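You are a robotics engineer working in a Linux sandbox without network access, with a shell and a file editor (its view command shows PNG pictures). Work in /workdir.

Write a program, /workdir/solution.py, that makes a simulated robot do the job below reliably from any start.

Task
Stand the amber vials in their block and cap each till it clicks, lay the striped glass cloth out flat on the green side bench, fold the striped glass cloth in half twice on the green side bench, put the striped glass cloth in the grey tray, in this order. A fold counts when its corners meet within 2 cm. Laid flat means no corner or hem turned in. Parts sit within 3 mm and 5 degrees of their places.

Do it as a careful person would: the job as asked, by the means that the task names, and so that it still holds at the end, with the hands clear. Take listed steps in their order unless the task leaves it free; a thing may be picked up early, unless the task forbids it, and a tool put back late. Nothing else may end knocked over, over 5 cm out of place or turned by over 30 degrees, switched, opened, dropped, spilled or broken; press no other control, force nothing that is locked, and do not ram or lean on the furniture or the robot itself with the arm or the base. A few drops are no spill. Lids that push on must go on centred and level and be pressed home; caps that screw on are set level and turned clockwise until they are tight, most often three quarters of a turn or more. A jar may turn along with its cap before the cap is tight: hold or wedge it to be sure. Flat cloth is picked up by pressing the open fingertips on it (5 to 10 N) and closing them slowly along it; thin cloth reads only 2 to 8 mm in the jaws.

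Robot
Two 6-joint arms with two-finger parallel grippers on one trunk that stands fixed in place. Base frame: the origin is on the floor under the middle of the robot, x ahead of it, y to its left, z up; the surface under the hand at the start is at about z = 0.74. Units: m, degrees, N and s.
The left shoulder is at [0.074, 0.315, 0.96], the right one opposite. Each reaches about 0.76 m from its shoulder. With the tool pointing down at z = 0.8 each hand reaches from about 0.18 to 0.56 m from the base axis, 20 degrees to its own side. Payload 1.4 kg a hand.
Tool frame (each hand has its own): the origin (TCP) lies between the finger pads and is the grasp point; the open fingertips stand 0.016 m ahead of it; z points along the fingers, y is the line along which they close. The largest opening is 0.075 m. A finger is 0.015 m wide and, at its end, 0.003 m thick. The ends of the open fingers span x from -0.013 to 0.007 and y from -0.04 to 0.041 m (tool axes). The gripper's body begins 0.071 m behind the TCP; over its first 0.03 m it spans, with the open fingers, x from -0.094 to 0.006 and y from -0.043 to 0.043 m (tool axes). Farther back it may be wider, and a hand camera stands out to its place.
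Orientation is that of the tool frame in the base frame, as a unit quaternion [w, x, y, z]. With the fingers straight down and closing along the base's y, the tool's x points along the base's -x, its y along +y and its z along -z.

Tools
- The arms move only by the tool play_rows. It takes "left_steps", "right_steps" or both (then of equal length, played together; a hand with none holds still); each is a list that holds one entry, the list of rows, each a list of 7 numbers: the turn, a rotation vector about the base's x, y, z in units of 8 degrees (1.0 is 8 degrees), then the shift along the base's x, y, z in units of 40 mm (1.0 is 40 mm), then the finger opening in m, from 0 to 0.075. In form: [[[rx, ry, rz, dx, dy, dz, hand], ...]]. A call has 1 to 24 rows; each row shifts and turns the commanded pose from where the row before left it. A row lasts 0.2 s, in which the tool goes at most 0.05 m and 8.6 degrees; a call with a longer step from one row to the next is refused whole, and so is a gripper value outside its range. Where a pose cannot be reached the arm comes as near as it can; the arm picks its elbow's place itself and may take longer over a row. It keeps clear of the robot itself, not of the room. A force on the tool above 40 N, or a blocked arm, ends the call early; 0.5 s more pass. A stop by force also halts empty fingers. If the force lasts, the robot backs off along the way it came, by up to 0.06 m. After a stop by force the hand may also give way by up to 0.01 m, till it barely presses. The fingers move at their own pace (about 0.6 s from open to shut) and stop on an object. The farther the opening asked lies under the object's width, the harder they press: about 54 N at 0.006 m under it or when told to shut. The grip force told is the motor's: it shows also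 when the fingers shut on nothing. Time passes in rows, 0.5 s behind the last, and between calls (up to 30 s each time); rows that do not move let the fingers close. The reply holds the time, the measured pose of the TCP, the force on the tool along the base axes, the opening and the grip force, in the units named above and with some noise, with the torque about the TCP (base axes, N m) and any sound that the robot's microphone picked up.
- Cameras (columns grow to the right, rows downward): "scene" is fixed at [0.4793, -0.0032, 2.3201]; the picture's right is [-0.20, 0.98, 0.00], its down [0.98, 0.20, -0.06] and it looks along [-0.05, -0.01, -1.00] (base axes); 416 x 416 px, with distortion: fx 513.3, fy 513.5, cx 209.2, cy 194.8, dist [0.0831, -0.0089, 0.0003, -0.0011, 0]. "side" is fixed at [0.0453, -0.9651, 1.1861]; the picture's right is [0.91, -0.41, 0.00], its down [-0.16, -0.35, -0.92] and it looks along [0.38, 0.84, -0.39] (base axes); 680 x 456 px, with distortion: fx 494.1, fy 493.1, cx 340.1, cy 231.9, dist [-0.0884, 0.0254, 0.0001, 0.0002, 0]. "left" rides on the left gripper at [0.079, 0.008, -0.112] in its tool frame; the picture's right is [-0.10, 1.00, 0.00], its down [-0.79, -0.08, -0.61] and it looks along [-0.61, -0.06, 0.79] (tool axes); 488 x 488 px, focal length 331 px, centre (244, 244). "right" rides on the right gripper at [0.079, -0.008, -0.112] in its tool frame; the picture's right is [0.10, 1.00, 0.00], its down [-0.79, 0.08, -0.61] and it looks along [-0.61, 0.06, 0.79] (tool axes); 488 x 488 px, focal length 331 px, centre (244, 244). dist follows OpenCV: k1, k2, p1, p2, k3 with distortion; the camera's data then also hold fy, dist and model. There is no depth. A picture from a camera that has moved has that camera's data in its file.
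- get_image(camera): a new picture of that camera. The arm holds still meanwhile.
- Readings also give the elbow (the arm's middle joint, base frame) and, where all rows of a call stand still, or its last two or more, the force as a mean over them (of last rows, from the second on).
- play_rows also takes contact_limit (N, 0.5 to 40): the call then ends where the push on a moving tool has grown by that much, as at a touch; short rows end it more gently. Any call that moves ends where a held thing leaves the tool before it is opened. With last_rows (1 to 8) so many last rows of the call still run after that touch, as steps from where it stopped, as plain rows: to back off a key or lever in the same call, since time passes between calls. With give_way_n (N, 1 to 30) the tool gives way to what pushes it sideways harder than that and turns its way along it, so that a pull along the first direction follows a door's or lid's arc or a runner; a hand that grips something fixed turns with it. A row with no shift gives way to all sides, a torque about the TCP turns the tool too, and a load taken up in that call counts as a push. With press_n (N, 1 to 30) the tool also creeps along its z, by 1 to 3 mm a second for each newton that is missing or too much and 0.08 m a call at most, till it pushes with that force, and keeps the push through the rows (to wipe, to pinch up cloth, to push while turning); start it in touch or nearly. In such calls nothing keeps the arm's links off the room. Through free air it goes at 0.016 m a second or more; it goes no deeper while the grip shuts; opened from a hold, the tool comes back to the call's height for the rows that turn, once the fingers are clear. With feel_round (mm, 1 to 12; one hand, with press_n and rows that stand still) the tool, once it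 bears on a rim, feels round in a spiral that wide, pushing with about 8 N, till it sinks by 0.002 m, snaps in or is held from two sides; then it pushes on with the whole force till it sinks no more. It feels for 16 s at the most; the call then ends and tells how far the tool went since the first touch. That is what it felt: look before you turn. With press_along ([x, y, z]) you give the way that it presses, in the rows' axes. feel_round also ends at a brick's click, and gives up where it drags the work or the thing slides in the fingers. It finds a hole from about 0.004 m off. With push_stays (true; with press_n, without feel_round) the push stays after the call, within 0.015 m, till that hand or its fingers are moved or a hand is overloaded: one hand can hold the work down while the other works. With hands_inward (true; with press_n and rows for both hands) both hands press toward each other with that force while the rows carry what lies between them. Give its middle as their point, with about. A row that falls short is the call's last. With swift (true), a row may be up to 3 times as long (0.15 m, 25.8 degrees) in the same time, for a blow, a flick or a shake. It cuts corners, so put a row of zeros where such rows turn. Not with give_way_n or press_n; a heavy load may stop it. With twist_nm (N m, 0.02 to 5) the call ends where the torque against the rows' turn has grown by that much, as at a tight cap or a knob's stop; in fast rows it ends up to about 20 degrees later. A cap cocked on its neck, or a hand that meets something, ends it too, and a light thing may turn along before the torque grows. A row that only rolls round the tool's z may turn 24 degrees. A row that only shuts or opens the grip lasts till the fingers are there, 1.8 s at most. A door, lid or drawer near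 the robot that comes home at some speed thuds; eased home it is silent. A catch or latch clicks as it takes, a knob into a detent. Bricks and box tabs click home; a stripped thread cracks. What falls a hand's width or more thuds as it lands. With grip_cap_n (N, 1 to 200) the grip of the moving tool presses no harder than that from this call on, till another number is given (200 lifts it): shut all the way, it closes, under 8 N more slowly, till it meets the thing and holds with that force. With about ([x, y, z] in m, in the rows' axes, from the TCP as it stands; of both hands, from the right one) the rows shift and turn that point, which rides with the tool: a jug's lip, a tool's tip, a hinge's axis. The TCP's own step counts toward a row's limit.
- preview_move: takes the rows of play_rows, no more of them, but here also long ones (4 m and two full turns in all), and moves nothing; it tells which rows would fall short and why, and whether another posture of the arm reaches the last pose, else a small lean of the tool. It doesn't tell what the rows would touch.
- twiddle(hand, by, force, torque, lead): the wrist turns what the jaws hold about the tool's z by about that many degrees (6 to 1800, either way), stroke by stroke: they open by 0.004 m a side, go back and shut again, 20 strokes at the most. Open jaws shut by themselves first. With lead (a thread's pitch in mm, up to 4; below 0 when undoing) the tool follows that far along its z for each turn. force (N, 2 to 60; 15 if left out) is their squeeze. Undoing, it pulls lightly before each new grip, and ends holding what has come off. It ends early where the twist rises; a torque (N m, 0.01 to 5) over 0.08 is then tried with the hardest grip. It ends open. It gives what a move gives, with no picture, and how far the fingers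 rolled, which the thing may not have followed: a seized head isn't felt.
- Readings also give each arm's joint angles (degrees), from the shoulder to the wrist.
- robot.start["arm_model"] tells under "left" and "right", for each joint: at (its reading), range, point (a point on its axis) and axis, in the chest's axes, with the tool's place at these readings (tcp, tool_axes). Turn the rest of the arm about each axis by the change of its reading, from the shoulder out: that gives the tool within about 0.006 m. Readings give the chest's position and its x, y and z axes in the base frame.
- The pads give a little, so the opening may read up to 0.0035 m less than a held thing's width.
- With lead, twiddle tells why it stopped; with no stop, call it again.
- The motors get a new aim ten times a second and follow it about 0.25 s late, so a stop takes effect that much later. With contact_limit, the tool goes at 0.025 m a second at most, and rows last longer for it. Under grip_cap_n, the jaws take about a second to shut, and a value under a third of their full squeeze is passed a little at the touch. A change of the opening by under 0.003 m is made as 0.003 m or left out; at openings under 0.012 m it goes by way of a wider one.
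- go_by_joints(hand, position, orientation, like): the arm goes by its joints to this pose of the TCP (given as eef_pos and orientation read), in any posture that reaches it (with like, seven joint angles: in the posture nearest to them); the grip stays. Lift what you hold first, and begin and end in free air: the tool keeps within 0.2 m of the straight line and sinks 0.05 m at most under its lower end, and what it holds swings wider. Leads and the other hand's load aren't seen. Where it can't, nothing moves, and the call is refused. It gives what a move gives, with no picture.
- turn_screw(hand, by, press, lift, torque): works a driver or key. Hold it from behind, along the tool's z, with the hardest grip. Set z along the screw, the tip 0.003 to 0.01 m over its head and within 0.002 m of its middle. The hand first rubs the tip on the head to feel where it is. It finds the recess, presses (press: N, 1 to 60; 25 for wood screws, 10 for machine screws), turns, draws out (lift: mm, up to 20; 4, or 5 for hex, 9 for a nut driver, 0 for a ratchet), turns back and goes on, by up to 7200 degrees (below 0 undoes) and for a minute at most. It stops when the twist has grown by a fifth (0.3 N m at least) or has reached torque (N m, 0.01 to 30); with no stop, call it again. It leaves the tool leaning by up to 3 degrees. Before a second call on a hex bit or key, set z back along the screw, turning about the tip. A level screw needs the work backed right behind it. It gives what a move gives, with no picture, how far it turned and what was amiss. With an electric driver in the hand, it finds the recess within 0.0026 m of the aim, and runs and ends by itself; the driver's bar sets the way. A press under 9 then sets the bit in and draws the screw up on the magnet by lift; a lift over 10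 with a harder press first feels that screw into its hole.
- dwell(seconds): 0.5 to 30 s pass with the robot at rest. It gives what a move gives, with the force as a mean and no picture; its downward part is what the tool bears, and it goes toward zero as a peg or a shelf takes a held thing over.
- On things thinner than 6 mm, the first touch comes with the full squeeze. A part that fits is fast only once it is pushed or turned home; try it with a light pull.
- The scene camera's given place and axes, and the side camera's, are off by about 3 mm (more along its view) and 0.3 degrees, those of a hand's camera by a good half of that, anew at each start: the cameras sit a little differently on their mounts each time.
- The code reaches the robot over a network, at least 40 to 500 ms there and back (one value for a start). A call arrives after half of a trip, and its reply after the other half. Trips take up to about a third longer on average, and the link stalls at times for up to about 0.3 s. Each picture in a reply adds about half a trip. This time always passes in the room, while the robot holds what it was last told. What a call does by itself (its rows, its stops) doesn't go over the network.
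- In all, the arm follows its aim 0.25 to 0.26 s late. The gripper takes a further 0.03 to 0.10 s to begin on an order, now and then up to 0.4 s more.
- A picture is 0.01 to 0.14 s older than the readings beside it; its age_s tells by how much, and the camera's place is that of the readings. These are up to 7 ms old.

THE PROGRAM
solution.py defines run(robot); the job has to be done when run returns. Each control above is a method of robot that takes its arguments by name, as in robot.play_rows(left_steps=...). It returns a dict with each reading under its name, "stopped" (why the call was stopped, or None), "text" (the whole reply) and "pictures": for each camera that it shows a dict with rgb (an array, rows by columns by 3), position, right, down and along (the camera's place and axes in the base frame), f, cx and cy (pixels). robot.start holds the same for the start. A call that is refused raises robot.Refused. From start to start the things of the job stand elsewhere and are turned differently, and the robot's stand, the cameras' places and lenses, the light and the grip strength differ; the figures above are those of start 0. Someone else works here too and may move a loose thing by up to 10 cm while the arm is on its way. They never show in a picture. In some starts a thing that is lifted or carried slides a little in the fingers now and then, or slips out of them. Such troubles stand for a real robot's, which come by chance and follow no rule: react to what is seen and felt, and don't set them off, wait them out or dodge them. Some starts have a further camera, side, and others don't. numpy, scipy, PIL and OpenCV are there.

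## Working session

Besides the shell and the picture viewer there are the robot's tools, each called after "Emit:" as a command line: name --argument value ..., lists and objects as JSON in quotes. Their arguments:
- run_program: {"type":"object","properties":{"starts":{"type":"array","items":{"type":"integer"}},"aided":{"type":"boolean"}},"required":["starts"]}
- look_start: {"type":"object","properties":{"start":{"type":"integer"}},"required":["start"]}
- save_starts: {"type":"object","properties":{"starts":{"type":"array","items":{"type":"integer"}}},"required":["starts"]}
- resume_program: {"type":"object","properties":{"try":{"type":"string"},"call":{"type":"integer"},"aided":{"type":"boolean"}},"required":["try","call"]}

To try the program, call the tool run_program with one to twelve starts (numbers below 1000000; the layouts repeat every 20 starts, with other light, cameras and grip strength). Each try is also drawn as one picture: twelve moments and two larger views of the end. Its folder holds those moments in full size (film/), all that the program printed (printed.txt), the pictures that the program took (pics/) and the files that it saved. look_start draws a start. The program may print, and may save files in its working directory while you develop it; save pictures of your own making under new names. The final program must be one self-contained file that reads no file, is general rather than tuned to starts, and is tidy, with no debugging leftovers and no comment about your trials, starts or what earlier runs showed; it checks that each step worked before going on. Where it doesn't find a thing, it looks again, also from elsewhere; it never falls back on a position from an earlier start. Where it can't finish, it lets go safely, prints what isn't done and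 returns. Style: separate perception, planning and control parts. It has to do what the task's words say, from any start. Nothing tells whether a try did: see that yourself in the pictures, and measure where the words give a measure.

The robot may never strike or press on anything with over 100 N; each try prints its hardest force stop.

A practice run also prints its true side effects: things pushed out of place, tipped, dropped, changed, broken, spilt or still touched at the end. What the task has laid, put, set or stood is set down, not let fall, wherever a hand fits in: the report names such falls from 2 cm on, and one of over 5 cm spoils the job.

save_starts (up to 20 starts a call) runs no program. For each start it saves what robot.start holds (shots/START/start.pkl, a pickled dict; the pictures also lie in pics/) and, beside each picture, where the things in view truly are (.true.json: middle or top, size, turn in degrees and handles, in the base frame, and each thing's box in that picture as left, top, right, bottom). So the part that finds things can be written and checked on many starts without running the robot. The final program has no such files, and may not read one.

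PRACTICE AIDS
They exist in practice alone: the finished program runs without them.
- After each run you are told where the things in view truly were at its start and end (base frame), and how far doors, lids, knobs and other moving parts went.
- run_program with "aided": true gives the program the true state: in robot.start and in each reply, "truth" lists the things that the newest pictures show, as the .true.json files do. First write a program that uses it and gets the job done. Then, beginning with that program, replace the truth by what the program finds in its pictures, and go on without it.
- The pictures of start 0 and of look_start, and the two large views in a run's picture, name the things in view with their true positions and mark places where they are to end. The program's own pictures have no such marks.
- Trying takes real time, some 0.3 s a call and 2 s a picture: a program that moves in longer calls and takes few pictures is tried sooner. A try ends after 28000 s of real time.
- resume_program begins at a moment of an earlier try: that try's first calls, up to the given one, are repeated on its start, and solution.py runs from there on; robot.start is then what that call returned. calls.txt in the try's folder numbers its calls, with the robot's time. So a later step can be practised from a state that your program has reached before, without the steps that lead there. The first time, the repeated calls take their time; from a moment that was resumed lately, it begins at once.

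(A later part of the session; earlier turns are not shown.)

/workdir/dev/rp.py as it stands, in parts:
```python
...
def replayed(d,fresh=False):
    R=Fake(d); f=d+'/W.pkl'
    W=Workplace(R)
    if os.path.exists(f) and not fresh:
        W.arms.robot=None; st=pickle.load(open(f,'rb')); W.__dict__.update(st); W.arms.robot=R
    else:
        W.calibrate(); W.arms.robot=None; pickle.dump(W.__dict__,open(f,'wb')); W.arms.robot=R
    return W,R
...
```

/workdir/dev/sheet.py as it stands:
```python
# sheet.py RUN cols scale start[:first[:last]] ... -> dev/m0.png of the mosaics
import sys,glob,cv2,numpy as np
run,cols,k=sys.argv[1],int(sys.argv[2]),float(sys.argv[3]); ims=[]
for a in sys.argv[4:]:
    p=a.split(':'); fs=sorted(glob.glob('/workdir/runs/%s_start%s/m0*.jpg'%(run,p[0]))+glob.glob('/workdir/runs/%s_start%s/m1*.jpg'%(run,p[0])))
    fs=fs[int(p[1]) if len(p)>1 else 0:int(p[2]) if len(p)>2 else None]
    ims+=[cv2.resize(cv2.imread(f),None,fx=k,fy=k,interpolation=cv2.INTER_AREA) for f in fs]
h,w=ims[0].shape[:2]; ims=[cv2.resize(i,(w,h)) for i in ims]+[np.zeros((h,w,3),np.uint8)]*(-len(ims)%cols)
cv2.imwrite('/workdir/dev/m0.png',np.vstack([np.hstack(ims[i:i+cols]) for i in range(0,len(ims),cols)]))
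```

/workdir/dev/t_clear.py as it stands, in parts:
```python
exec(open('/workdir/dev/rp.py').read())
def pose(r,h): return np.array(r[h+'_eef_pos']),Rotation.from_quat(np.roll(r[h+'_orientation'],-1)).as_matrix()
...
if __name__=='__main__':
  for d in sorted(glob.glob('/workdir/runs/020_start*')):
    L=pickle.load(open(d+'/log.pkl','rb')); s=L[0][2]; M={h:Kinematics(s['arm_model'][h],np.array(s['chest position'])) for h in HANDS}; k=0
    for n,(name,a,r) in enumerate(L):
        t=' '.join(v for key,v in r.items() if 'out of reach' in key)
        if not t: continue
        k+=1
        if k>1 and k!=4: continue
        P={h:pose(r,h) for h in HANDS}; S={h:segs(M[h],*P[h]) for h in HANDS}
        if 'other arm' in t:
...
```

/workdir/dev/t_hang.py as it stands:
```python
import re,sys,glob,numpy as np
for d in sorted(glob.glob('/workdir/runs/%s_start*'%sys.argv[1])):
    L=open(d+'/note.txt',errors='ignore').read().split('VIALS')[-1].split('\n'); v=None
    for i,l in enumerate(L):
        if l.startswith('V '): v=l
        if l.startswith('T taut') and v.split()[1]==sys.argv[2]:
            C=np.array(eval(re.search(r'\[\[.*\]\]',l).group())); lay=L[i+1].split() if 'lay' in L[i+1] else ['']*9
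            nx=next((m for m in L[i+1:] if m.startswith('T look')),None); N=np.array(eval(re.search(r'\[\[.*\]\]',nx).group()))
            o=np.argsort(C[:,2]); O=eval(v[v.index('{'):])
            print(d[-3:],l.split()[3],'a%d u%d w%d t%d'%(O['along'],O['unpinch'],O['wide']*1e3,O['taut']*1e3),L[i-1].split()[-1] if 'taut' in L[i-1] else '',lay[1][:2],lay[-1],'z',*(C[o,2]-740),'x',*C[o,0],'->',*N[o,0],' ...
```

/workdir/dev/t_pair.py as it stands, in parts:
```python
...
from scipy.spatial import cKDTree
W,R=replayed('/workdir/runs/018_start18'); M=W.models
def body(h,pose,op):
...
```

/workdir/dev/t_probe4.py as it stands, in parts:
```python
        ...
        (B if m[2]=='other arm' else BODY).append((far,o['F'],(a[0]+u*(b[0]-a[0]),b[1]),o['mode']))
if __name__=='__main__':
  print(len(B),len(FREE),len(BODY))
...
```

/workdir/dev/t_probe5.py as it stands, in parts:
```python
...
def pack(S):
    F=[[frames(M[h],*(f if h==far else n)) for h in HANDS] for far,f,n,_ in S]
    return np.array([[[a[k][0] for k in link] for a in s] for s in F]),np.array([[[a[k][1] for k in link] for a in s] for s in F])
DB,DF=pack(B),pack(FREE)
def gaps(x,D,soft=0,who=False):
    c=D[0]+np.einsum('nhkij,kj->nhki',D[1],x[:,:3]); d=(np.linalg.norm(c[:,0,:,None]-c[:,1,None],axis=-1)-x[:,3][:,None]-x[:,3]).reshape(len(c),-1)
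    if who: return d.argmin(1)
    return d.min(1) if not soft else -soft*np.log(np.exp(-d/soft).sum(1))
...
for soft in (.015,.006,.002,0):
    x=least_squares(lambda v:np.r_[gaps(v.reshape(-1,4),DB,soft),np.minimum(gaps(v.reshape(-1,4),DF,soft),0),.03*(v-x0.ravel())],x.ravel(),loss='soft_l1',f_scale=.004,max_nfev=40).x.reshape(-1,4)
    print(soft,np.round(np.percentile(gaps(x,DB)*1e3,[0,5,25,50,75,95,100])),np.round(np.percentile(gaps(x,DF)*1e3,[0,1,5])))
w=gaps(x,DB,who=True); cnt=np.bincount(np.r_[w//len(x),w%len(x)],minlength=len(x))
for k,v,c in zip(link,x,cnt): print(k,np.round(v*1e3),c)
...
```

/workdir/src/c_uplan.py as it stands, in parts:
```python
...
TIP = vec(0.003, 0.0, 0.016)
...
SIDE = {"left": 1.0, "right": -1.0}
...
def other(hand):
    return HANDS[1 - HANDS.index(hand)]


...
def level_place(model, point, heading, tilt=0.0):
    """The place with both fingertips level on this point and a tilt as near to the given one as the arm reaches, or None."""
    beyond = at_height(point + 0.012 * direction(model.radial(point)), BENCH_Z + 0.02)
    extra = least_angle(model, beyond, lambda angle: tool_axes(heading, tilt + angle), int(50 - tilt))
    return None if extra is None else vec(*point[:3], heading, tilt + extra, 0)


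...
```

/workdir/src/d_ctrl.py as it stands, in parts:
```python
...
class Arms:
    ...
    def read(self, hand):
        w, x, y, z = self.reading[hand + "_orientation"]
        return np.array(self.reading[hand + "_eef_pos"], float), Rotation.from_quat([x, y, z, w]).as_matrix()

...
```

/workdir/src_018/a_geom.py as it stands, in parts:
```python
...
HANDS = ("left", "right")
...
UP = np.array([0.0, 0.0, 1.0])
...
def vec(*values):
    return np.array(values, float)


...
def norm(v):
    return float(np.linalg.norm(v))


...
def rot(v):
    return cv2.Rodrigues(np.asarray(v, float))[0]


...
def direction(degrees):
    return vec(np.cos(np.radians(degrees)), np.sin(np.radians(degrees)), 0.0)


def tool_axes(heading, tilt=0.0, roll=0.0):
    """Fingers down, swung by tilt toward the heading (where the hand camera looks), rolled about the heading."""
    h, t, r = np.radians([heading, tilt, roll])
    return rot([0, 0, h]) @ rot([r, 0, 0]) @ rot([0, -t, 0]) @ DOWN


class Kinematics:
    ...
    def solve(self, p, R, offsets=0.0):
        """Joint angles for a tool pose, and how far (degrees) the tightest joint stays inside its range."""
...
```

```bash
cd /workdir; cat > dev/keep.py <<'E'
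# fitted keep-clear model: keep(M,{hand:pose}) -> gap in mm
_link,_x=pickle.load(open('/workdir/dev/spheres.pkl','rb'))
def _frames(m,p,R):
    q=m.solve(p,R)[0]; Rm=np.eye(3); sh=np.zeros(3); out=[]
    for j in range(6):
        P=Rm@m.points[j]+sh; Rm=Rm@rot(q[j]*m.axes[j]); sh=P-Rm@m.points[j]; out.append((P,Rm))
    return [out[1],out[2],out[3],(p,R)]
def keep(M,P):
    c=[np.array([F[k][0]+F[k][1]@v[:3] for k,v in zip(_link,_x)]) for h in HANDS for F in [_frames(M[h],*P[h])]]
    d=np.linalg.norm(c[0][:,None]-c[1],axis=-1)-_x[:,3][:,None]-_x[:,3]; i,j=np.unravel_index(d.argmin(),d.shape)
    return int(d.min()*1e3),'%x%x'%(i,j)
E
cat > dev/t_pair2.py <<'E'
exec(open('/workdir/dev/rp.py').read()); exec(open('/workdir/dev/keep.py').read())
W,R=replayed('/workdir/runs/018_start18'); M=W.models
for m in M.values(): m.errors[:]=0; m.shifts={}
def pp(pl,z=0): R=tool_axes(*pl[3:]); return pl[:3]-R@TIP+z*UP,R
def row(cx,cy,s,phis,tns,far='right'):
    out=[]
    for phi in phis:
        a=phi*SIDE[far]; c=vec(cx,cy,.74); F=level_place(M[far],c+s/2*direction(a),a); best=[]
        for tn in tns:
            N=level_place(M[other(far)],c-s/2*direction(a),a,tn)
            best.append('-' if F is None or N is None else '%d'%keep(M,{far:pp(F),other(far):pp(N)})[0])
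        out.append('%d(t%s): %s'%(phi,'-' if F is None else int(F[4]),'/'.join(best)))
    print('s%.2f c %.2f %.2f '%(s,cx,cy),'  '.join(out))
if __name__=='__main__':
  for cx in (.42,.45,.485):
    for cy in (-.1,-.05,0,.05,.1): row(cx,cy,.296,(0,5,10,15,20),(0,15,30))
  for cx in (.42,.46):
    for cy in (-.05,.05): row(cx,cy,.205,(0,15,30,45),(0,15,30))
E
python3 dev/t_pair2.py
```

```text
s0.30 c 0.42 -0.10  0(t17): 3/4/20  5(t16): 11/16/32  10(t15): 20/29/47  15(t14): 31/43/63  20(t12): 43/59/81
s0.30 c 0.42 -0.05  0(t23): 15/21/30  5(t22): 25/35/46  10(t20): 29/48/62  15(t19): 31/55/80  20(t17): 33/56/95
s0.30 c 0.42 0.00  0(t30): 28/37/44  5(t28): 27/53/61  10(t27): 27/58/75  15(t26): 26/57/88  20(t24): 26/55/94
s0.30 c 0.42 0.05  0(t38): 11/40/53  5(t37): 13/49/65  10(t37): 16/59/69  15(t36): 21/69/71  20(t35): 28/68/72
s0.30 c 0.42 0.10  0(t49): -29/17/50  5(t49): -27/24/55  10(t50): -25/25/58  15(t-): -/-/-  20(t-): -/-/-
s0.30 c 0.45 -0.10  0(t24): 4/6/7  5(t23): 11/17/21  10(t22): 18/29/36  15(t21): 28/44/54  20(t20): 30/55/72
s0.30 c 0.45 -0.05  0(t29): 20/15/21  5(t28): 25/30/37  10(t27): 27/46/55  15(t26): 26/57/71  20(t25): 26/56/84
s0.30 c 0.45 0.00  0(t36): 15/32/39  5(t35): 17/43/52  10(t35): 21/53/63  15(t34): 25/63/74  20(t33): 30/65/76
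s0.30 c 0.45 0.05  0(t45): -18/16/46  5(t45): -16/26/59  10(t44): -13/36/61  15(t44): -9/39/62  20(t44): -4/43/62
s0.30 c 0.45 0.10  0(t-): -/-/-  5(t-): -/-/-  10(t-): -/-/-  15(t-): -/-/-  20(t-): -/-/-
s0.30 c 0.48 -0.10  0(t32): 5/-3/1  5(t31): 15/8/14  10(t30): 25/23/31  15(t30): 28/38/49  20(t29): 28/54/62
s0.30 c 0.48 -0.05  0(t37): 0/10/18  5(t36): 10/23/34  10(t36): 12/37/46  15(t35): 15/47/58  20(t34): 20/58/73
s0.30 c 0.48 0.00  0(t44): -18/6/36  5(t44): -17/15/45  10(t43): -14/25/57  15(t43): -11/36/62  20(t43): -7/41/62
s0.30 c 0.48 0.05  0(t-): -/-/-  5(t-): -/-/-  10(t-): -/-/-  15(t-): -/-/-  20(t-): -/-/-
s0.30 c 0.48 0.10  0(t-): -/-/-  5(t-): -/-/-  10(t-): -/-/-  15(t-): -/-/-  20(t-): -/-/-
s0.20 c 0.42 -0.05  0(t13): 6/18/23  15(t9): 13/30/37  30(t1): 6/24/36  45(t0): 4/24/37
s0.20 c 0.42 0.05  0(t28): -31/7/19  15(t26): -22/15/24  30(t23): -5/32/34  45(t9): 12/31/37
s0.20 c 0.46 -0.05  0(t21): -7/20/30  15(t19): -2/34/43  30(t15): 5/35/44  45(t5): 11/26/35
s0.20 c 0.46 0.05  0(t37): -63/-29/-2  15(t37): -58/-26/-4  30(t40): -53/-24/-11  45(t-): -/-/-
```

```bash
cd /workdir; python3 - <<'E'
s=open('dev/t_probe5.py').read()
s=s.replace("DB,DF=pack(B),pack(FREE)","""X=[]
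for d in sorted(glob.glob('/workdir/runs/020_start*')):
    L=pickle.load(open(d+'/log.pkl','rb'))
    for n,(name,a,r) in enumerate(L):
        if any('other arm' in v for key,v in r.items() if 'out of reach' in key): X.append(('left',pose(r,'left'),pose(r,'right'),''))
        elif name=='play_rows' and not any('out of reach' in key for key in r) and n%2 and norm(pose(r,'left')[0]-pose(r,'right')[0])<.36: FREE.append(('left',pose(r,'left'),pose(r,'right'),''))
print(len(X),len(FREE))
DB,DF,DX=pack(B),pack(FREE),pack(X)""")
s=s.replace("w=gaps(x,DB,who=True)","print(np.round(gaps(x,DX)*1e3)); w=gaps(x,DB,who=True)")
s=s.replace("np.r_[gaps(v.reshape(-1,4),DB,soft),","np.r_[gaps(v.reshape(-1,4),DB,soft),np.maximum(gaps(v.reshape(-1,4),DX,soft)-.025,0),")
s=s.replace(".03*(v-x0.ravel())",".08*(v-x0.ravel())")
open('dev/t_probe5.py','w').write(s)
E
python3 dev/t_probe5.py | tail -21; python3 dev/t_pair2.py | grep -v "0.10 "
```

```text
 [-0.04  -0.035  0.624]] [ 0.004 -0.166  0.624] [-0.04   0.     0.624]
22 841
0.015 [-8.  0.  5.  8. 12. 17. 33.] [-4.  4. 11.]
0.006 [-9. -4. -0.  2.  4.  7. 14.] [-8. -0.  5.]
0.002 [-10.  -5.  -1.   0.   2.   5.  13.] [-11.  -1.   4.]
0 [-10.  -5.  -2.   0.   2.   5.  12.] [-11.  -1.   3.]
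[14. 15. 15.  5. 25. 24. 23. 19. 15. 13. 23. 21. 18. 11.  5.  3. 10. 12. 15. 16. 13.  5.]
0 [ 41.  -0. 156.  50.] 2
0 [ 13.  -1. 250.  62.] 12
1 [-32.  50.  21.  42.] 65
1 [-19. -68.  40.  20.] 62
1 [-56.  -1. 139.  45.] 75
1 [-47. -51. 254.  11.] 29
2 [12. -0. 11. 56.] 88
2 [-45.  -2.  70.  46.] 437
3 [ -25.  -27. -117.    4.] 14
3 [ -38.    4. -118.    5.] 18
3 [  98.  -11. -112.   11.] 96
3 [-122.   51.  -59.    2.] 6
3 [-63. -29. -93.  16.] 35
3 [-44. -20.  25.  21.] 43
s0.30 c 0.42 -0.05  0(t23): 15/23/34  5(t22): 25/36/50  10(t20): 36/50/66  15(t19): 47/66/84  20(t17): 60/78/100
s0.30 c 0.42 0.00  0(t30): 33/38/47  5(t28): 42/54/63  10(t27): 51/66/78  15(t26): 55/74/90  20(t24): 56/74/94
s0.30 c 0.42 0.05  0(t38): 11/40/56  5(t37): 13/49/68  10(t37): 16/59/69  15(t36): 22/69/70  20(t35): 28/74/73
s0.30 c 0.45 -0.05  0(t29): 17/17/24  5(t28): 25/32/39  10(t27): 35/48/57  15(t26): 47/63/74  20(t25): 55/74/87
s0.30 c 0.45 0.00  0(t36): 15/32/40  5(t35): 17/44/54  10(t35): 21/53/66  15(t34): 26/64/74  20(t33): 31/75/76
s0.30 c 0.45 0.05  0(t45): -18/16/47  5(t45): -16/26/60  10(t44): -13/36/61  15(t44): -9/39/61  20(t44): -4/42/61
s0.30 c 0.48 -0.05  0(t37): 0/11/19  5(t36): 10/25/35  10(t36): 12/38/48  15(t35): 15/47/61  20(t34): 20/58/73
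s0.30 c 0.48 0.00  0(t44): -19/6/34  5(t44): -18/15/45  10(t43): -14/26/57  15(t43): -11/37/62  20(t43): -7/40/62
s0.30 c 0.48 0.05  0(t-): -/-/-  5(t-): -/-/-  10(t-): -/-/-  15(t-): -/-/-  20(t-): -/-/-
s0.20 c 0.42 -0.05  0(t13): -1/19/25  15(t9): 3/32/54  30(t1): 6/45/58  45(t0): 4/46/60
s0.20 c 0.42 0.05  0(t28): -30/7/21  15(t26): -21/15/26  30(t23): -4/28/36  45(t9): 3/31/54
s0.20 c 0.46 -0.05  0(t21): -8/21/30  15(t19): -1/26/45  30(t15): -1/26/56  45(t5): 11/38/55
s0.20 c 0.46 0.05  0(t37): -62/-29/-1  15(t37): -56/-26/-3  30(t40): -52/-23/-10  45(t-): -/-/-
```

```bash
cd /workdir; python3 dev/t_hang.py 020 pair | cut -c1-75 | awk '{print $1,$2,$7,$8,$10,$11,$12,$13,$14}' | paste - - - ; python3 dev/sheet.py 020 7 0.42 125:5:15 133:2:14 134:1:7 136:1:8 138:1:8
```

```text
120 313 0.403 -1 z 196 280 359 406	123 339 0.442 -1 z 207 219 384 419	123 373 0.538 -1 z 194 235 431 432
123 399 0.513 -1 z 226 288 412 438	123 426 0.547 1. z 237 275 419 433	123 451 0.569 -1 z 207 257 423 425
123 502 0.575 -1 z 230 273 429 435	123 525 0.577 -1 z 259 292 418 439	123 554 0.577 -1 z 258 306 426 444
123 577 0.578 -1 z 273 322 422 423	125 401 0.450 1. z 231 268 401 401	125 452 0.466 -1 z 159 295 417 446
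125 500 0.437 -1 z 200 294 422 423	127 304 0.501 -1 z 187 239 408 427	127 329 0.500 -1 z 198 238 419 439
127 354 0.507 -1 z 223 268 419 438	127 380 0.541 -1 z 222 250 427 431	127 404 0.542 1. z 207 242 427 442
127 557 0.367 -1 z 110 284 308 321	128 521 0.524 -1 z 189 217 401 418	128 550 0.544 -1 z 198 222 397 440
129 349 0.408 -1 z 154 335 341 403	129 374 0.438 -1 z 175 292 420 430	129 405 0.472 -1 z 188 215 401 407
130 336 0.417 1. z 164 367 375 442	130 359 0.486 1. z 247 275 364 398	133 416 0.456 1. z 153 339 417 422
133 594 0.451 1. z 302 370 404 404	133 618 0.438 1. z 254 311 387 400	133 641 0.392 1. z 265 321 399 424
133 666 0.419 -1 z 251 316 376 435	134 309 0.506 -1 z 173 219 421 430	134 335 0.527 -1 z 219 223 422 441
134 361 0.532 1. z 205 220 394 421	134 389 0.522 -1 z 227 242 426 448	136 302 0.413 -1 z 309 424 441 446
138 379 0.452 -1 z 149 238 349 385	138 624 0.447 -1 z 206 274 398 425	139 359 0.469 -1 z 175 242 395 429
```

```bash
cd /workdir && ls && wc -l src/* dev/*.py | tail -80 && cat dev/mk.sh
```

```text
__pycache__
dev
pics
runs
shots
solution.py
src
src_018
start0
     9 dev/crop.py
    72 dev/dry.py
    29 dev/e1.py
    32 dev/e10.py
     8 dev/e11.py
    19 dev/e12.py
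    22 dev/e13.py
    43 dev/e14.py
    28 dev/e15.py
    53 dev/e2.py
    58 dev/e3.py
    65 dev/e4.py
    32 dev/e5.py
    15 dev/e6.py
     4 dev/e7.py
    34 dev/e8.py
    16 dev/e9.py
    21 dev/k0.py
    11 dev/keep.py
    12 dev/ld.py
    24 dev/lib.py
    34 dev/looks.py
    10 dev/mo.py
    11 dev/mont.py
   139 dev/old_ctrl.py
    10 dev/pic.py
    36 dev/rp.py
     9 dev/sheet.py
     9 dev/sides.py
    11 dev/t_b.py
    11 dev/t_b2.py
    30 dev/t_c.py
    21 dev/t_clear.py
    13 dev/t_col.py
    20 dev/t_d.py
    13 dev/t_diag.py
     8 dev/t_e.py
    17 dev/t_edge.py
    16 dev/t_f.py
    43 dev/t_fit.py
    13 dev/t_g.py
    17 dev/t_g2.py
    11 dev/t_h.py
    10 dev/t_hang.py
    13 dev/t_heap.py
    17 dev/t_j.py
    27 dev/t_k.py
    45 dev/t_k2.py
    15 dev/t_lag.py
    10 dev/t_lay.py
     6 dev/t_lay2.py
     7 dev/t_look.py
    11 dev/t_m.py
    23 dev/t_map.py
    15 dev/t_o.py
    13 dev/t_p.py
    23 dev/t_pair.py
    18 dev/t_pair2.py
    59 dev/t_pnp.py
    21 dev/t_probe.py
    25 dev/t_probe2.py
    16 dev/t_probe3.py
    20 dev/t_probe4.py
    32 dev/t_probe5.py
    19 dev/t_r2.py
    28 dev/t_room.py
     9 dev/t_s.py
    24 dev/t_stiff.py
    18 dev/t_str.py
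     9 dev/t_tail.py
    14 dev/t_tip.py
    10 dev/t_v.py
    19 dev/t_v2.py
    16 dev/t_w.py
    24 dev/t_z.py
    28 dev/t_z2.py
    66 dev/x_cloth.py
    28 dev/x_core.py
    85 dev/x_log.py
  4111 total
#!/bin/bash
# mk.sh exp [rundir]: builds solution.py for an experiment
cd /workdir
cat src/a_geom.py src/b_cam.py src/b_survey.py src/b_things.py $(ls src/b_u*.py src/[c-e]_*.py 2>/dev/null) dev/x_log.py > solution.py
if [ -n "$2" ]; then python3 - "$2" >> solution.py <<'PY'
import pickle,sys
s=pickle.load(open(sys.argv[1]+'/log.pkl','rb'))[0][2]
print('START0=',repr(pickle.dumps(s)))
PY
fi
cat dev/$1.py >> solution.py
python3 -m py_compile solution.py
```

```bash
cd /workdir && cat src/e_ucloth*
```

```text
# =====================================================================================================
# The job: making room for the cloth
# =====================================================================================================

OPT = dict(press=8.0, unpress=5.0, wide=0.05, along=0, unpinch=1, hangs=1, side=1, second=0.07, taut=0.012, stow=0, lean=30)


class Mover:
    """Slides the tray or the block along the bench, and back again."""

    def __init__(self, tips, mark, hand):
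        self.tips, self.arms, self.model, self.hand = tips, tips.arms, tips.arms.model[hand], hand
        self.mark, self.home = mark, None
        if hand == "right":
            self.name, self.size, self.top = "tray", TRAY_SIZE, TRAY_TOP - 0.01
            self.handle, self.heading, self.width = vec(0, TRAY_SIZE[1] / 2 - 0.003, BENCH_Z + 0.012), 0.0, 0.003
        else:
            self.name, self.size, self.top = "block", BLOCK_SIZE, BLOCK_TOP
            self.handle, self.heading, self.width = vec(0, 0, BENCH_Z + 0.007), -90.0, BLOCK_SIZE[0]

    def rim(self):
        return self.mark.placed(rectangle(self.size, self.top, 0.01, 0.0)[0])

    def fits(self, view):
        view = copy.copy(view)
        view.clear = view.clear.copy()
        if self.name == "block":
            hide_vials(view, self.mark)
        return self.mark.follow(view, (14, 8, 4, 2)) > 0.5

    def find(self):
        """Looks where it stands now."""
        mark, before = self.mark, self.mark.pose
        for turn in (0, 30, -30):
            pose = gaze(self.model, at_height(before, self.top), 0.2 + 0.8 * max(self.size), turn, 0, 130)
            if pose is None:
                continue
            self.tips.go({self.hand: pose})
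            view = self.arms.picture(self.hand)
            for start in (before, None):
                mark.pose = find_box(view, self.size, self.top, range(-45, 46, 5))[1] if start is None else start
                if mark.pose is not None and self.fits(view):
                    note(self.name, mark.pose, turn, start is None)
                    return
        mark.pose = before
        raise Trouble("the %s was not found" % self.name)

    def slide(self, goal):
        arms, hand, wide = self.arms, self.hand, min(self.width + 0.027, OPEN)
        for tilt in range(0, 46, 5):
            poses = [(self.mark.placed(self.handle, (*pose, 0)) - R @ TIP, R) for pose in np.linspace(self.mark.pose, goal, 5)
                     for R in [tool_axes(np.degrees(pose[2]) + self.heading, tilt)]]
            if min(self.model.margin(p + z * UP, R) for p, R in poses for z in (0, 0.07)) > 3:
                break
        else:
            raise Trouble("the %s is out of reach" % self.name)
        self.tips.go({hand: (poses[0][0] + 0.035 * UP, poses[0][1])}, wide)
        arms.settle(hand, within=0.002)
        stopped = arms.move(hand, *poses[0], speed=0.04)
        if not stopped and arms.pose(hand)[0][2] < poses[0][0][2] + 0.008:
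            arms.send({hand: [(*arms.told[hand], opening) for opening in (*np.linspace(wide, self.width, 4), 0, 0)]})
            note("  rim", arms.opening(hand))
            if arms.opening(hand) > max(self.width - 0.005, 0.0005):
                arms.through([{hand: pose} for pose in poses[1:]], speed=0.06)
            arms.relax(hand)
            arms.hold({hand: wide}, rows=2)
        arms.move(hand, *moved(self.model, arms.goal[hand], 0.07 * UP), speed=0.08)
        self.mark.pose = vec(*goal)

    def bring(self, goal):
        self.home = self.mark.pose if self.home is None else self.home
        for _ in range(4):
            if norm((self.mark.pose - goal) / (0.015, 0.012, 0.08)) < 1:
                return
            self.slide(goal)
            self.find()
        raise Trouble("the %s could not be moved" % self.name)

    def put_back(self):
        if self.home is not None:
            self.find()
            self.bring(self.home)


# =====================================================================================================
# The job: the cloth
# =====================================================================================================

class ClothWork:
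    """Spreads the cloth, folds it twice and puts it in the tray."""

    def __init__(self, place):
        self.arms, self.survey, self.models = place.arms, place.survey, place.models
        self.tips = Fingertips(self.arms)
        self.tray, self.block = Mover(self.tips, self.survey.tray, "right"), Mover(self.tips, self.survey.block, "left")
        self.edge = self.survey.bench.pose[0]
        self.near, self.middle, self.tries = max(self.edge + 0.025, 0.28), 0.0, 0

    def spot(self, ahead, left=0.0, height=0.0):
        """A point measured from the middle of the near edge of the cloth's place."""
        return vec(self.near + ahead, self.middle + left, BENCH_Z + height)

    def make_room(self):
        """Chooses the cloth's place before the robot, and slides the block and the tray out of it."""
        tray, block = self.survey.tray, self.survey.block
        self.tips.park("left")
        least, most = self.survey.ends[0] + 0.57, self.block.rim()[:, 1].min() - 0.29
        if most < max(least, -0.115):
            self.block.find()
            self.block.bring(block.pose + (0, max(least, -0.05) - most, 0))
            self.tips.park("left")
            most = self.block.rim()[:, 1].min() - 0.29
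        self.middle = min(-0.05 if least < -0.02 else max(least, 0.05), most)
        self.tray.find()
        goal = vec(max(self.edge + 0.18, 0.45), min(self.middle - 0.31 - TRAY_SIZE[1] / 2, tray.pose[1]), 0)
        if self.tray.rim()[:, 1].max() > self.middle - 0.3 or tray.pose[0] > goal[0] + 0.06:
            self.tray.bring(goal)

    def room(self):
        posts = [(x, y, 0.026, VIAL_TOP) for x, y, _ in self.survey.block.placed(hole_centres())]
        return Room(posts + [(x, y, 0.004, TRAY_TOP) for x, y, _ in self.tray.rim()], self.survey)

    def nearer_hand(self, point):
        return min(HANDS, key=lambda hand: self.models[hand].distance(point))

    def views(self, targets, distance=0.42):
        """Pictures from above of {hand: point}."""
        poses = {h: gaze(self.models[h], p, distance, -self.models[h].radial(p), 0, 110) for h, p in targets.items()}
        poses = {hand: pose for hand, pose in poses.items() if pose is not None}
        if poses:
            self.tips.go(poses)
        return [self.arms.picture(hand) for hand in poses]

    def look(self):
        """Maps the cloth, looking on where its outline runs out of sight or where it is not found."""
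        views = [view for ahead in (0.06, 0.26) for view in self.views({h: self.spot(ahead, 0.17 * SIDE[h]) for h in HANDS})]
        elsewhere = [self.spot(0.15, -0.45), self.spot(0.15, 0.45), self.spot(-0.05), self.spot(0.42)]
        for _ in range(5):
            seen = ClothMap(views, self.survey)
            unseen = seen.unseen_rim() if seen.found() else []
            if seen.found() and len(unseen) < 8 or not seen.found() and not elsewhere:
                break
            target = unseen[len(unseen) // 2] if seen.found() else elsewhere.pop(0)
            hand = self.nearer_hand(target)
            self.tips.park(other(hand))
            views += self.views({hand: target})
        show(seen, "look", views)
        if not seen.found():
            raise Trouble("the cloth was not found")
        return seen

    # ----- spreading -----

    def trail(self, hand):
        """Lets the cloth hang from one hand and lays it out in a line, so that its lowest corner shows."""
        tips, side, model = self.tips, SIDE[hand], self.models[hand]
        end = turned(model, self.spot(0.3, 0.25 * side), 0.0)
        for back in np.arange(0.19, -0.1, -0.03):
            way = end[:3] - vec(max(self.edge + 0.05, 0.27), self.middle - back * side, BENCH_Z)
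            path = plan_lay(end, unit(way), 0.55, norm(way))
            if reachable(model, path):
                break
        tips.park(other(hand))
        tips.carry({hand: shifted(end, (0.4 - end[0], 0.1 * side - end[1], 0.4)) if tips.tip(hand)[2] > BENCH_Z + 0.2
                    else np.r_[at_height(tips.tip(hand), BENCH_Z + 0.3), tips.angles[hand][0], 0, 0]},
                   {hand: shifted(path[0], 0.1 * unit(way) + 0.03 * UP)}, {hand: path[0]})
        self.arms.hold({hand: 0.0}, rows=3)
        truth("hung")
        tips.carry(*[{hand: place} for place in path[1:]])
        tips.release(hand)

    def hang(self, seen, avoid=None):
        """Pinches the cloth where it sticks out, away from the given point, and trails it."""
        options = []
        for rank, tip in enumerate(seen.tips()[:5]):
            hand, inward = self.nearer_hand(tip), seen.inward(tip)
            cost, place = plan_pinch(self.models[hand], self.room(), tip + 0.03 * inward, bearing(inward))
            options += [(cost + (0.5 * rank if avoid is None else -20 * norm(tip - avoid)), rank, hand, place)] * (place is not None)
        if not options:
            raise Trouble("the cloth is out of reach")
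        _, _, hand, place = sorted(options)[self.tries % min(len(options), 3)]
        self.tips.park(other(hand))
        mark_places({hand: place})
        self.tips.hover({hand: place}, 0.06)
        self.tries += 1
        self.tips.pinch({hand: place}, 0.06)
        self.tries = 0
        self.trail(hand)
        return self.tips.tip(hand)

    def pair(self, centre, apart, headings):
        return {h: turned(self.models[h], centre + SIDE[h] * apart / 2 * LEFT, headings[h]) for h in HANDS}

    def stretch(self, height, headings):
        """Lifts the cloth with both hands and parts them until it is taut. Tells how far apart they then are."""
        tips, centre, apart = self.tips, self.spot(0.14, 0, height), self.tips.apart() - 0.025
        between = (tips.tip("left") + tips.tip("right") + centre) / 3
        tips.carry({h: shifted(tips.place(h), 0.06 * UP + 0.008 * unit(between - tips.tip(h))) for h in HANDS},
                   self.pair(centre, apart, headings))
        while tips.apart() > apart - 0.014 and apart < 0.6:
            apart += 0.025
            tips.carry(self.pair(centre, apart, headings))
        note("  taut %.3f %.3f" % (apart, tips.apart())); truth("taut")
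        return tips.apart()

    def lay_pair(self, ends, way, hang, nearest, lean=0.0):
        """Lays what hangs from both hands, with as long a run as the arms and the bench allow."""
        farthest = min(0.74, self.edge + BENCH_DEPTH - 0.06)
        for run in np.arange(hang + 0.12, 0.1, -0.015):
            paths = {h: plan_lay(ends[h], way, hang, run, lean) for h in HANDS}
            if all(nearest < paths[h][0][0] < farthest and reachable(self.models[h], paths[h]) for h in HANDS):
                break
        note("  lay", way[0], "hang %.3f run %.3f" % (hang, run))
        self.tips.carry({h: shifted(paths[h][0], 0.01 * UP) for h in HANDS}, speed=0.12)
        self.arms.hold({h: 0.0 for h in HANDS}, rows=4)
        self.tips.carry(*[{h: paths[h][k] for h in HANDS} for k in range(3)], speed=0.12)

    def spread_by(self, seen, left, right, side, is_edge):
        """Takes the cloth by two tips, stretches it and lays it so that it trails on this side (1: beyond the hands)."""
        turn, places, wide = 90 - bearing(left - right), {}, OPT["wide"]
        for hand, tip in zip(HANDS, (left, right)):
            inward = seen.inward(tip)
            point, wish = tip + 0.028 * inward, bearing(inward)
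            along, body = SIDE[hand] * unit(right - left), side * np.cross(unit(left - right), UP)
            if is_edge and OPT["along"] and inward @ body > 0.5:
                point, wish = tip + (wide / 2 + 0.002) * along + 0.016 * body, bearing(body)
            places[hand] = plan_pinch(self.models[hand], self.room(), point, wish, turn)[1]
        if any(place is None for place in places.values()):
            raise Trouble("the cloth is out of reach")
        mark_places(places)
        self.tips.hover(places, wide)
        self.tips.pinch(places, wide)
        headings = {h: places[h][3] + turn for h in HANDS}
        apart = self.stretch(0.36 if is_edge else 0.42, headings)
        hang = CLOTH_WIDTH - 0.018 if is_edge else 0.29 if apart > 0.51 else 0.36
        end = self.spot(0.02 if is_edge else 0.04) if side > 0 else self.spot(CLOTH_WIDTH - 0.02)
        ends = self.pair(end, apart + (OPT["taut"] if is_edge else 0.0), headings)
        self.lay_pair(ends, -side * AHEAD, hang, 0.22 if is_edge or apart > 0.51 else max(self.edge, 0.22))
        if is_edge and OPT["unpinch"]:
            self.tips.smooth_out(HANDS, wide)
        else:
            self.tips.release(*HANDS)

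    def spread(self, least=0):
        """Works the cloth from a heap to a diagonal, from there to a long edge, and by its edges till it lies flat."""
        best, stale, passes, last_side, held, hangs = 0.0, 0, 0, 0, None, 0
        for _ in range(30):
            try:
                seen = self.look()
                quad, edges = Quad(seen), seen.long_edges() if seen.area > 0.36 else []
                tell_quad(quad, edges)
                if quad.is_flat() and passes >= least or quad.is_open() and passes >= 4:
                    return quad
                best, stale = max(best, seen.area), 0 if seen.area > best + 0.04 else stale + 1
                if edges and (stale < 3 or quad.is_open()):
                    _, left, right, side = max(edges, key=lambda edge: edge[0] - 0.3 * (edge[3] == last_side))
                    vary("edge")
                    self.spread_by(seen, left, right, side, True)
                    last_side, passes = side, passes + 1
                elif seen.pairs() and stale < 3 and (hangs >= OPT["hangs"] or seen.area > 0.36):
                    vary("pair")
                    self.spread_by(seen, *seen.pairs()[0], OPT["side"], False)
                    last_side = 0
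                else:
                    vary("hang")
                    held, best, passes, last_side, hangs = self.hang(seen, held), 0.0, 0, 0, hangs + 1
            except Trouble as trouble:
                note("TROUBLE", trouble)
                self.let_go()
        raise Trouble("the cloth could not be laid flat")

    # ----- folding -----

    def confirm(self, seen, places):
        """Checks from close by that the flat cloth still lies where it was seen."""
        now = ClothMap([self.arms.picture(hand) for hand in places], self.survey)
        note("  differs", [now.differs(seen, place) for place in places.values()])

    def fold(self, quad, layers):
        """Lifts the cloth by the two ends of its middle line and lays it down doubled, the crease toward the robot."""
        tips, models, ends, wide = self.tips, self.models, quad.midline(), (0.05, OPT["second"])[layers - 1]
        axis, centre = bearing(ends[1] - ends[0]), ends.mean(axis=0)
        far = "left" if centre[1] + 0.004 * axis > 0 else "right"
        near, side, depth = other(far), SIDE[far], (0.02, 0.016)[layers - 1] * direction(axis)
        places = {far: level_place(models[far], ends[1] - depth, axis),
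                  near: level_place(models[near], ends[0] + depth, axis, (15, 30)[layers - 1])}
        if any(place is None for place in places.values()):
            raise Trouble("the cloth's middle line is out of reach")
        mark_places(places); note("  midline", np.round(ends[:, :2] * 1e3).tolist())
        tips.go({near: lookout(models[near], -15, -20)}, wide)
        for hand in places:
            tips.hover({hand: places[hand]}, wide)
        self.confirm(quad.seen, places)
        tips.pinch(places, wide)
        if layers > 1 and min(map(self.arms.opening, HANDS)) < 0.0028:
            raise Trouble("the fingers did not catch both layers")
        hang = (CLOTH_LENGTH, CLOTH_WIDTH)[layers - 1] / 2 - wide / 2
        apart, lifted = norm(ends[1] - ends[0] - 2 * depth) + 0.004, centre + (hang + 0.04) * UP
        tilts = {far: (places[far][4], -10 * (layers - 1)), near: (places[near][4], 25 * (layers - 1))}

        def held(middle, part):
            turn = axis + part * (90 * side - axis)
            return {h: turned(models[h], middle + way * apart / 2 * direction(turn), turn, np.interp(part, (0, 1), tilts[h]))
                    for h, way in ((far, 1), (near, -1))}

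        end = vec(max(self.near + 0.04, 0.37), 0.05 * side, BENCH_Z)
        over = at_height(end + 0.16 * AHEAD, lifted[2])
        tips.carry(held(lifted, 0), speed=0.1)
        truth("lifted")
        tips.carry(*[held(lifted + part * (over - lifted), part) for part in np.linspace(0, 1, 5)[1:]], speed=0.1)
        truth("turned")
        self.lay_pair(held(end, 1), -AHEAD, hang, 0.22, lean=OPT['lean'])
        truth("laid")
        tips.release(*HANDS)

    def stow(self, quad):
        """Takes the folded cloth by its last crease and draws it over the tray's rim into the tray."""
        tips, tray, model = self.tips, self.survey.tray, self.models["right"]
        self.tray.find()
        depth, wide = ((0.012, 0.05), (0.02, 0.065))[OPT["stow"]]
        place = level_place(model, quad.midline()[0] + depth * quad.ahead, bearing(quad.left))
        if place is None:
            raise Trouble("the folded cloth is out of reach")
        tips.park("left")
        tips.hover({"right": place}, wide)
        self.confirm(quad.seen, {"right": place})
        tips.pinch({"right": place}, wide)
        yaw = float(np.degrees(tray.pose[2]))
        path = [vec(*tray.placed((0, y, BENCH_Z + z)), yaw, 0, roll)
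                for y, z, roll in ((0.33, 0.23, 0), (0.3, 0.2, 0), (0.08, 0.125, 0), (-0.08, 0.018, 25))]
        tips.carry({"right": shifted(place, 0.06 * quad.ahead + 0.23 * UP)}, {"right": path[0]}, speed=0.1)
        truth("carried")
        tips.carry(*[{"right": place} for place in path[1:]], speed=0.1)
        truth("laid")
        tips.release("right")

    def let_go(self):
        """After a step that did not work: lays down what is held, and frees the hands."""
        arms, tips = self.arms, self.tips
        holders, shut = [hand for hand in HANDS if tips.holds(hand)], [hand for hand in HANDS if arms.jaws[hand] == 0]
        try:
            if holders and max(tips.tip(hand)[2] for hand in holders) < BENCH_Z + 0.05:
                tips.smooth_out(shut, 0.05)
            elif len(holders) == 1:
                self.trail(holders[0])
            elif holders:
                pairs = [self.pair(self.spot(ahead, 0, height), max(tips.apart() - 0.02, 0.24), dict.fromkeys(HANDS, 0.0))
                         for ahead, height in ((0.1, 0.35), (0.27, 0.015))]
                tips.carry(*pairs)
        except Trouble as trouble:
            note("TROUBLE in let_go", trouble)
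        low = [hand for hand in HANDS if arms.jaws[hand] == 0]
        if low:
            tips.release(*low)
```

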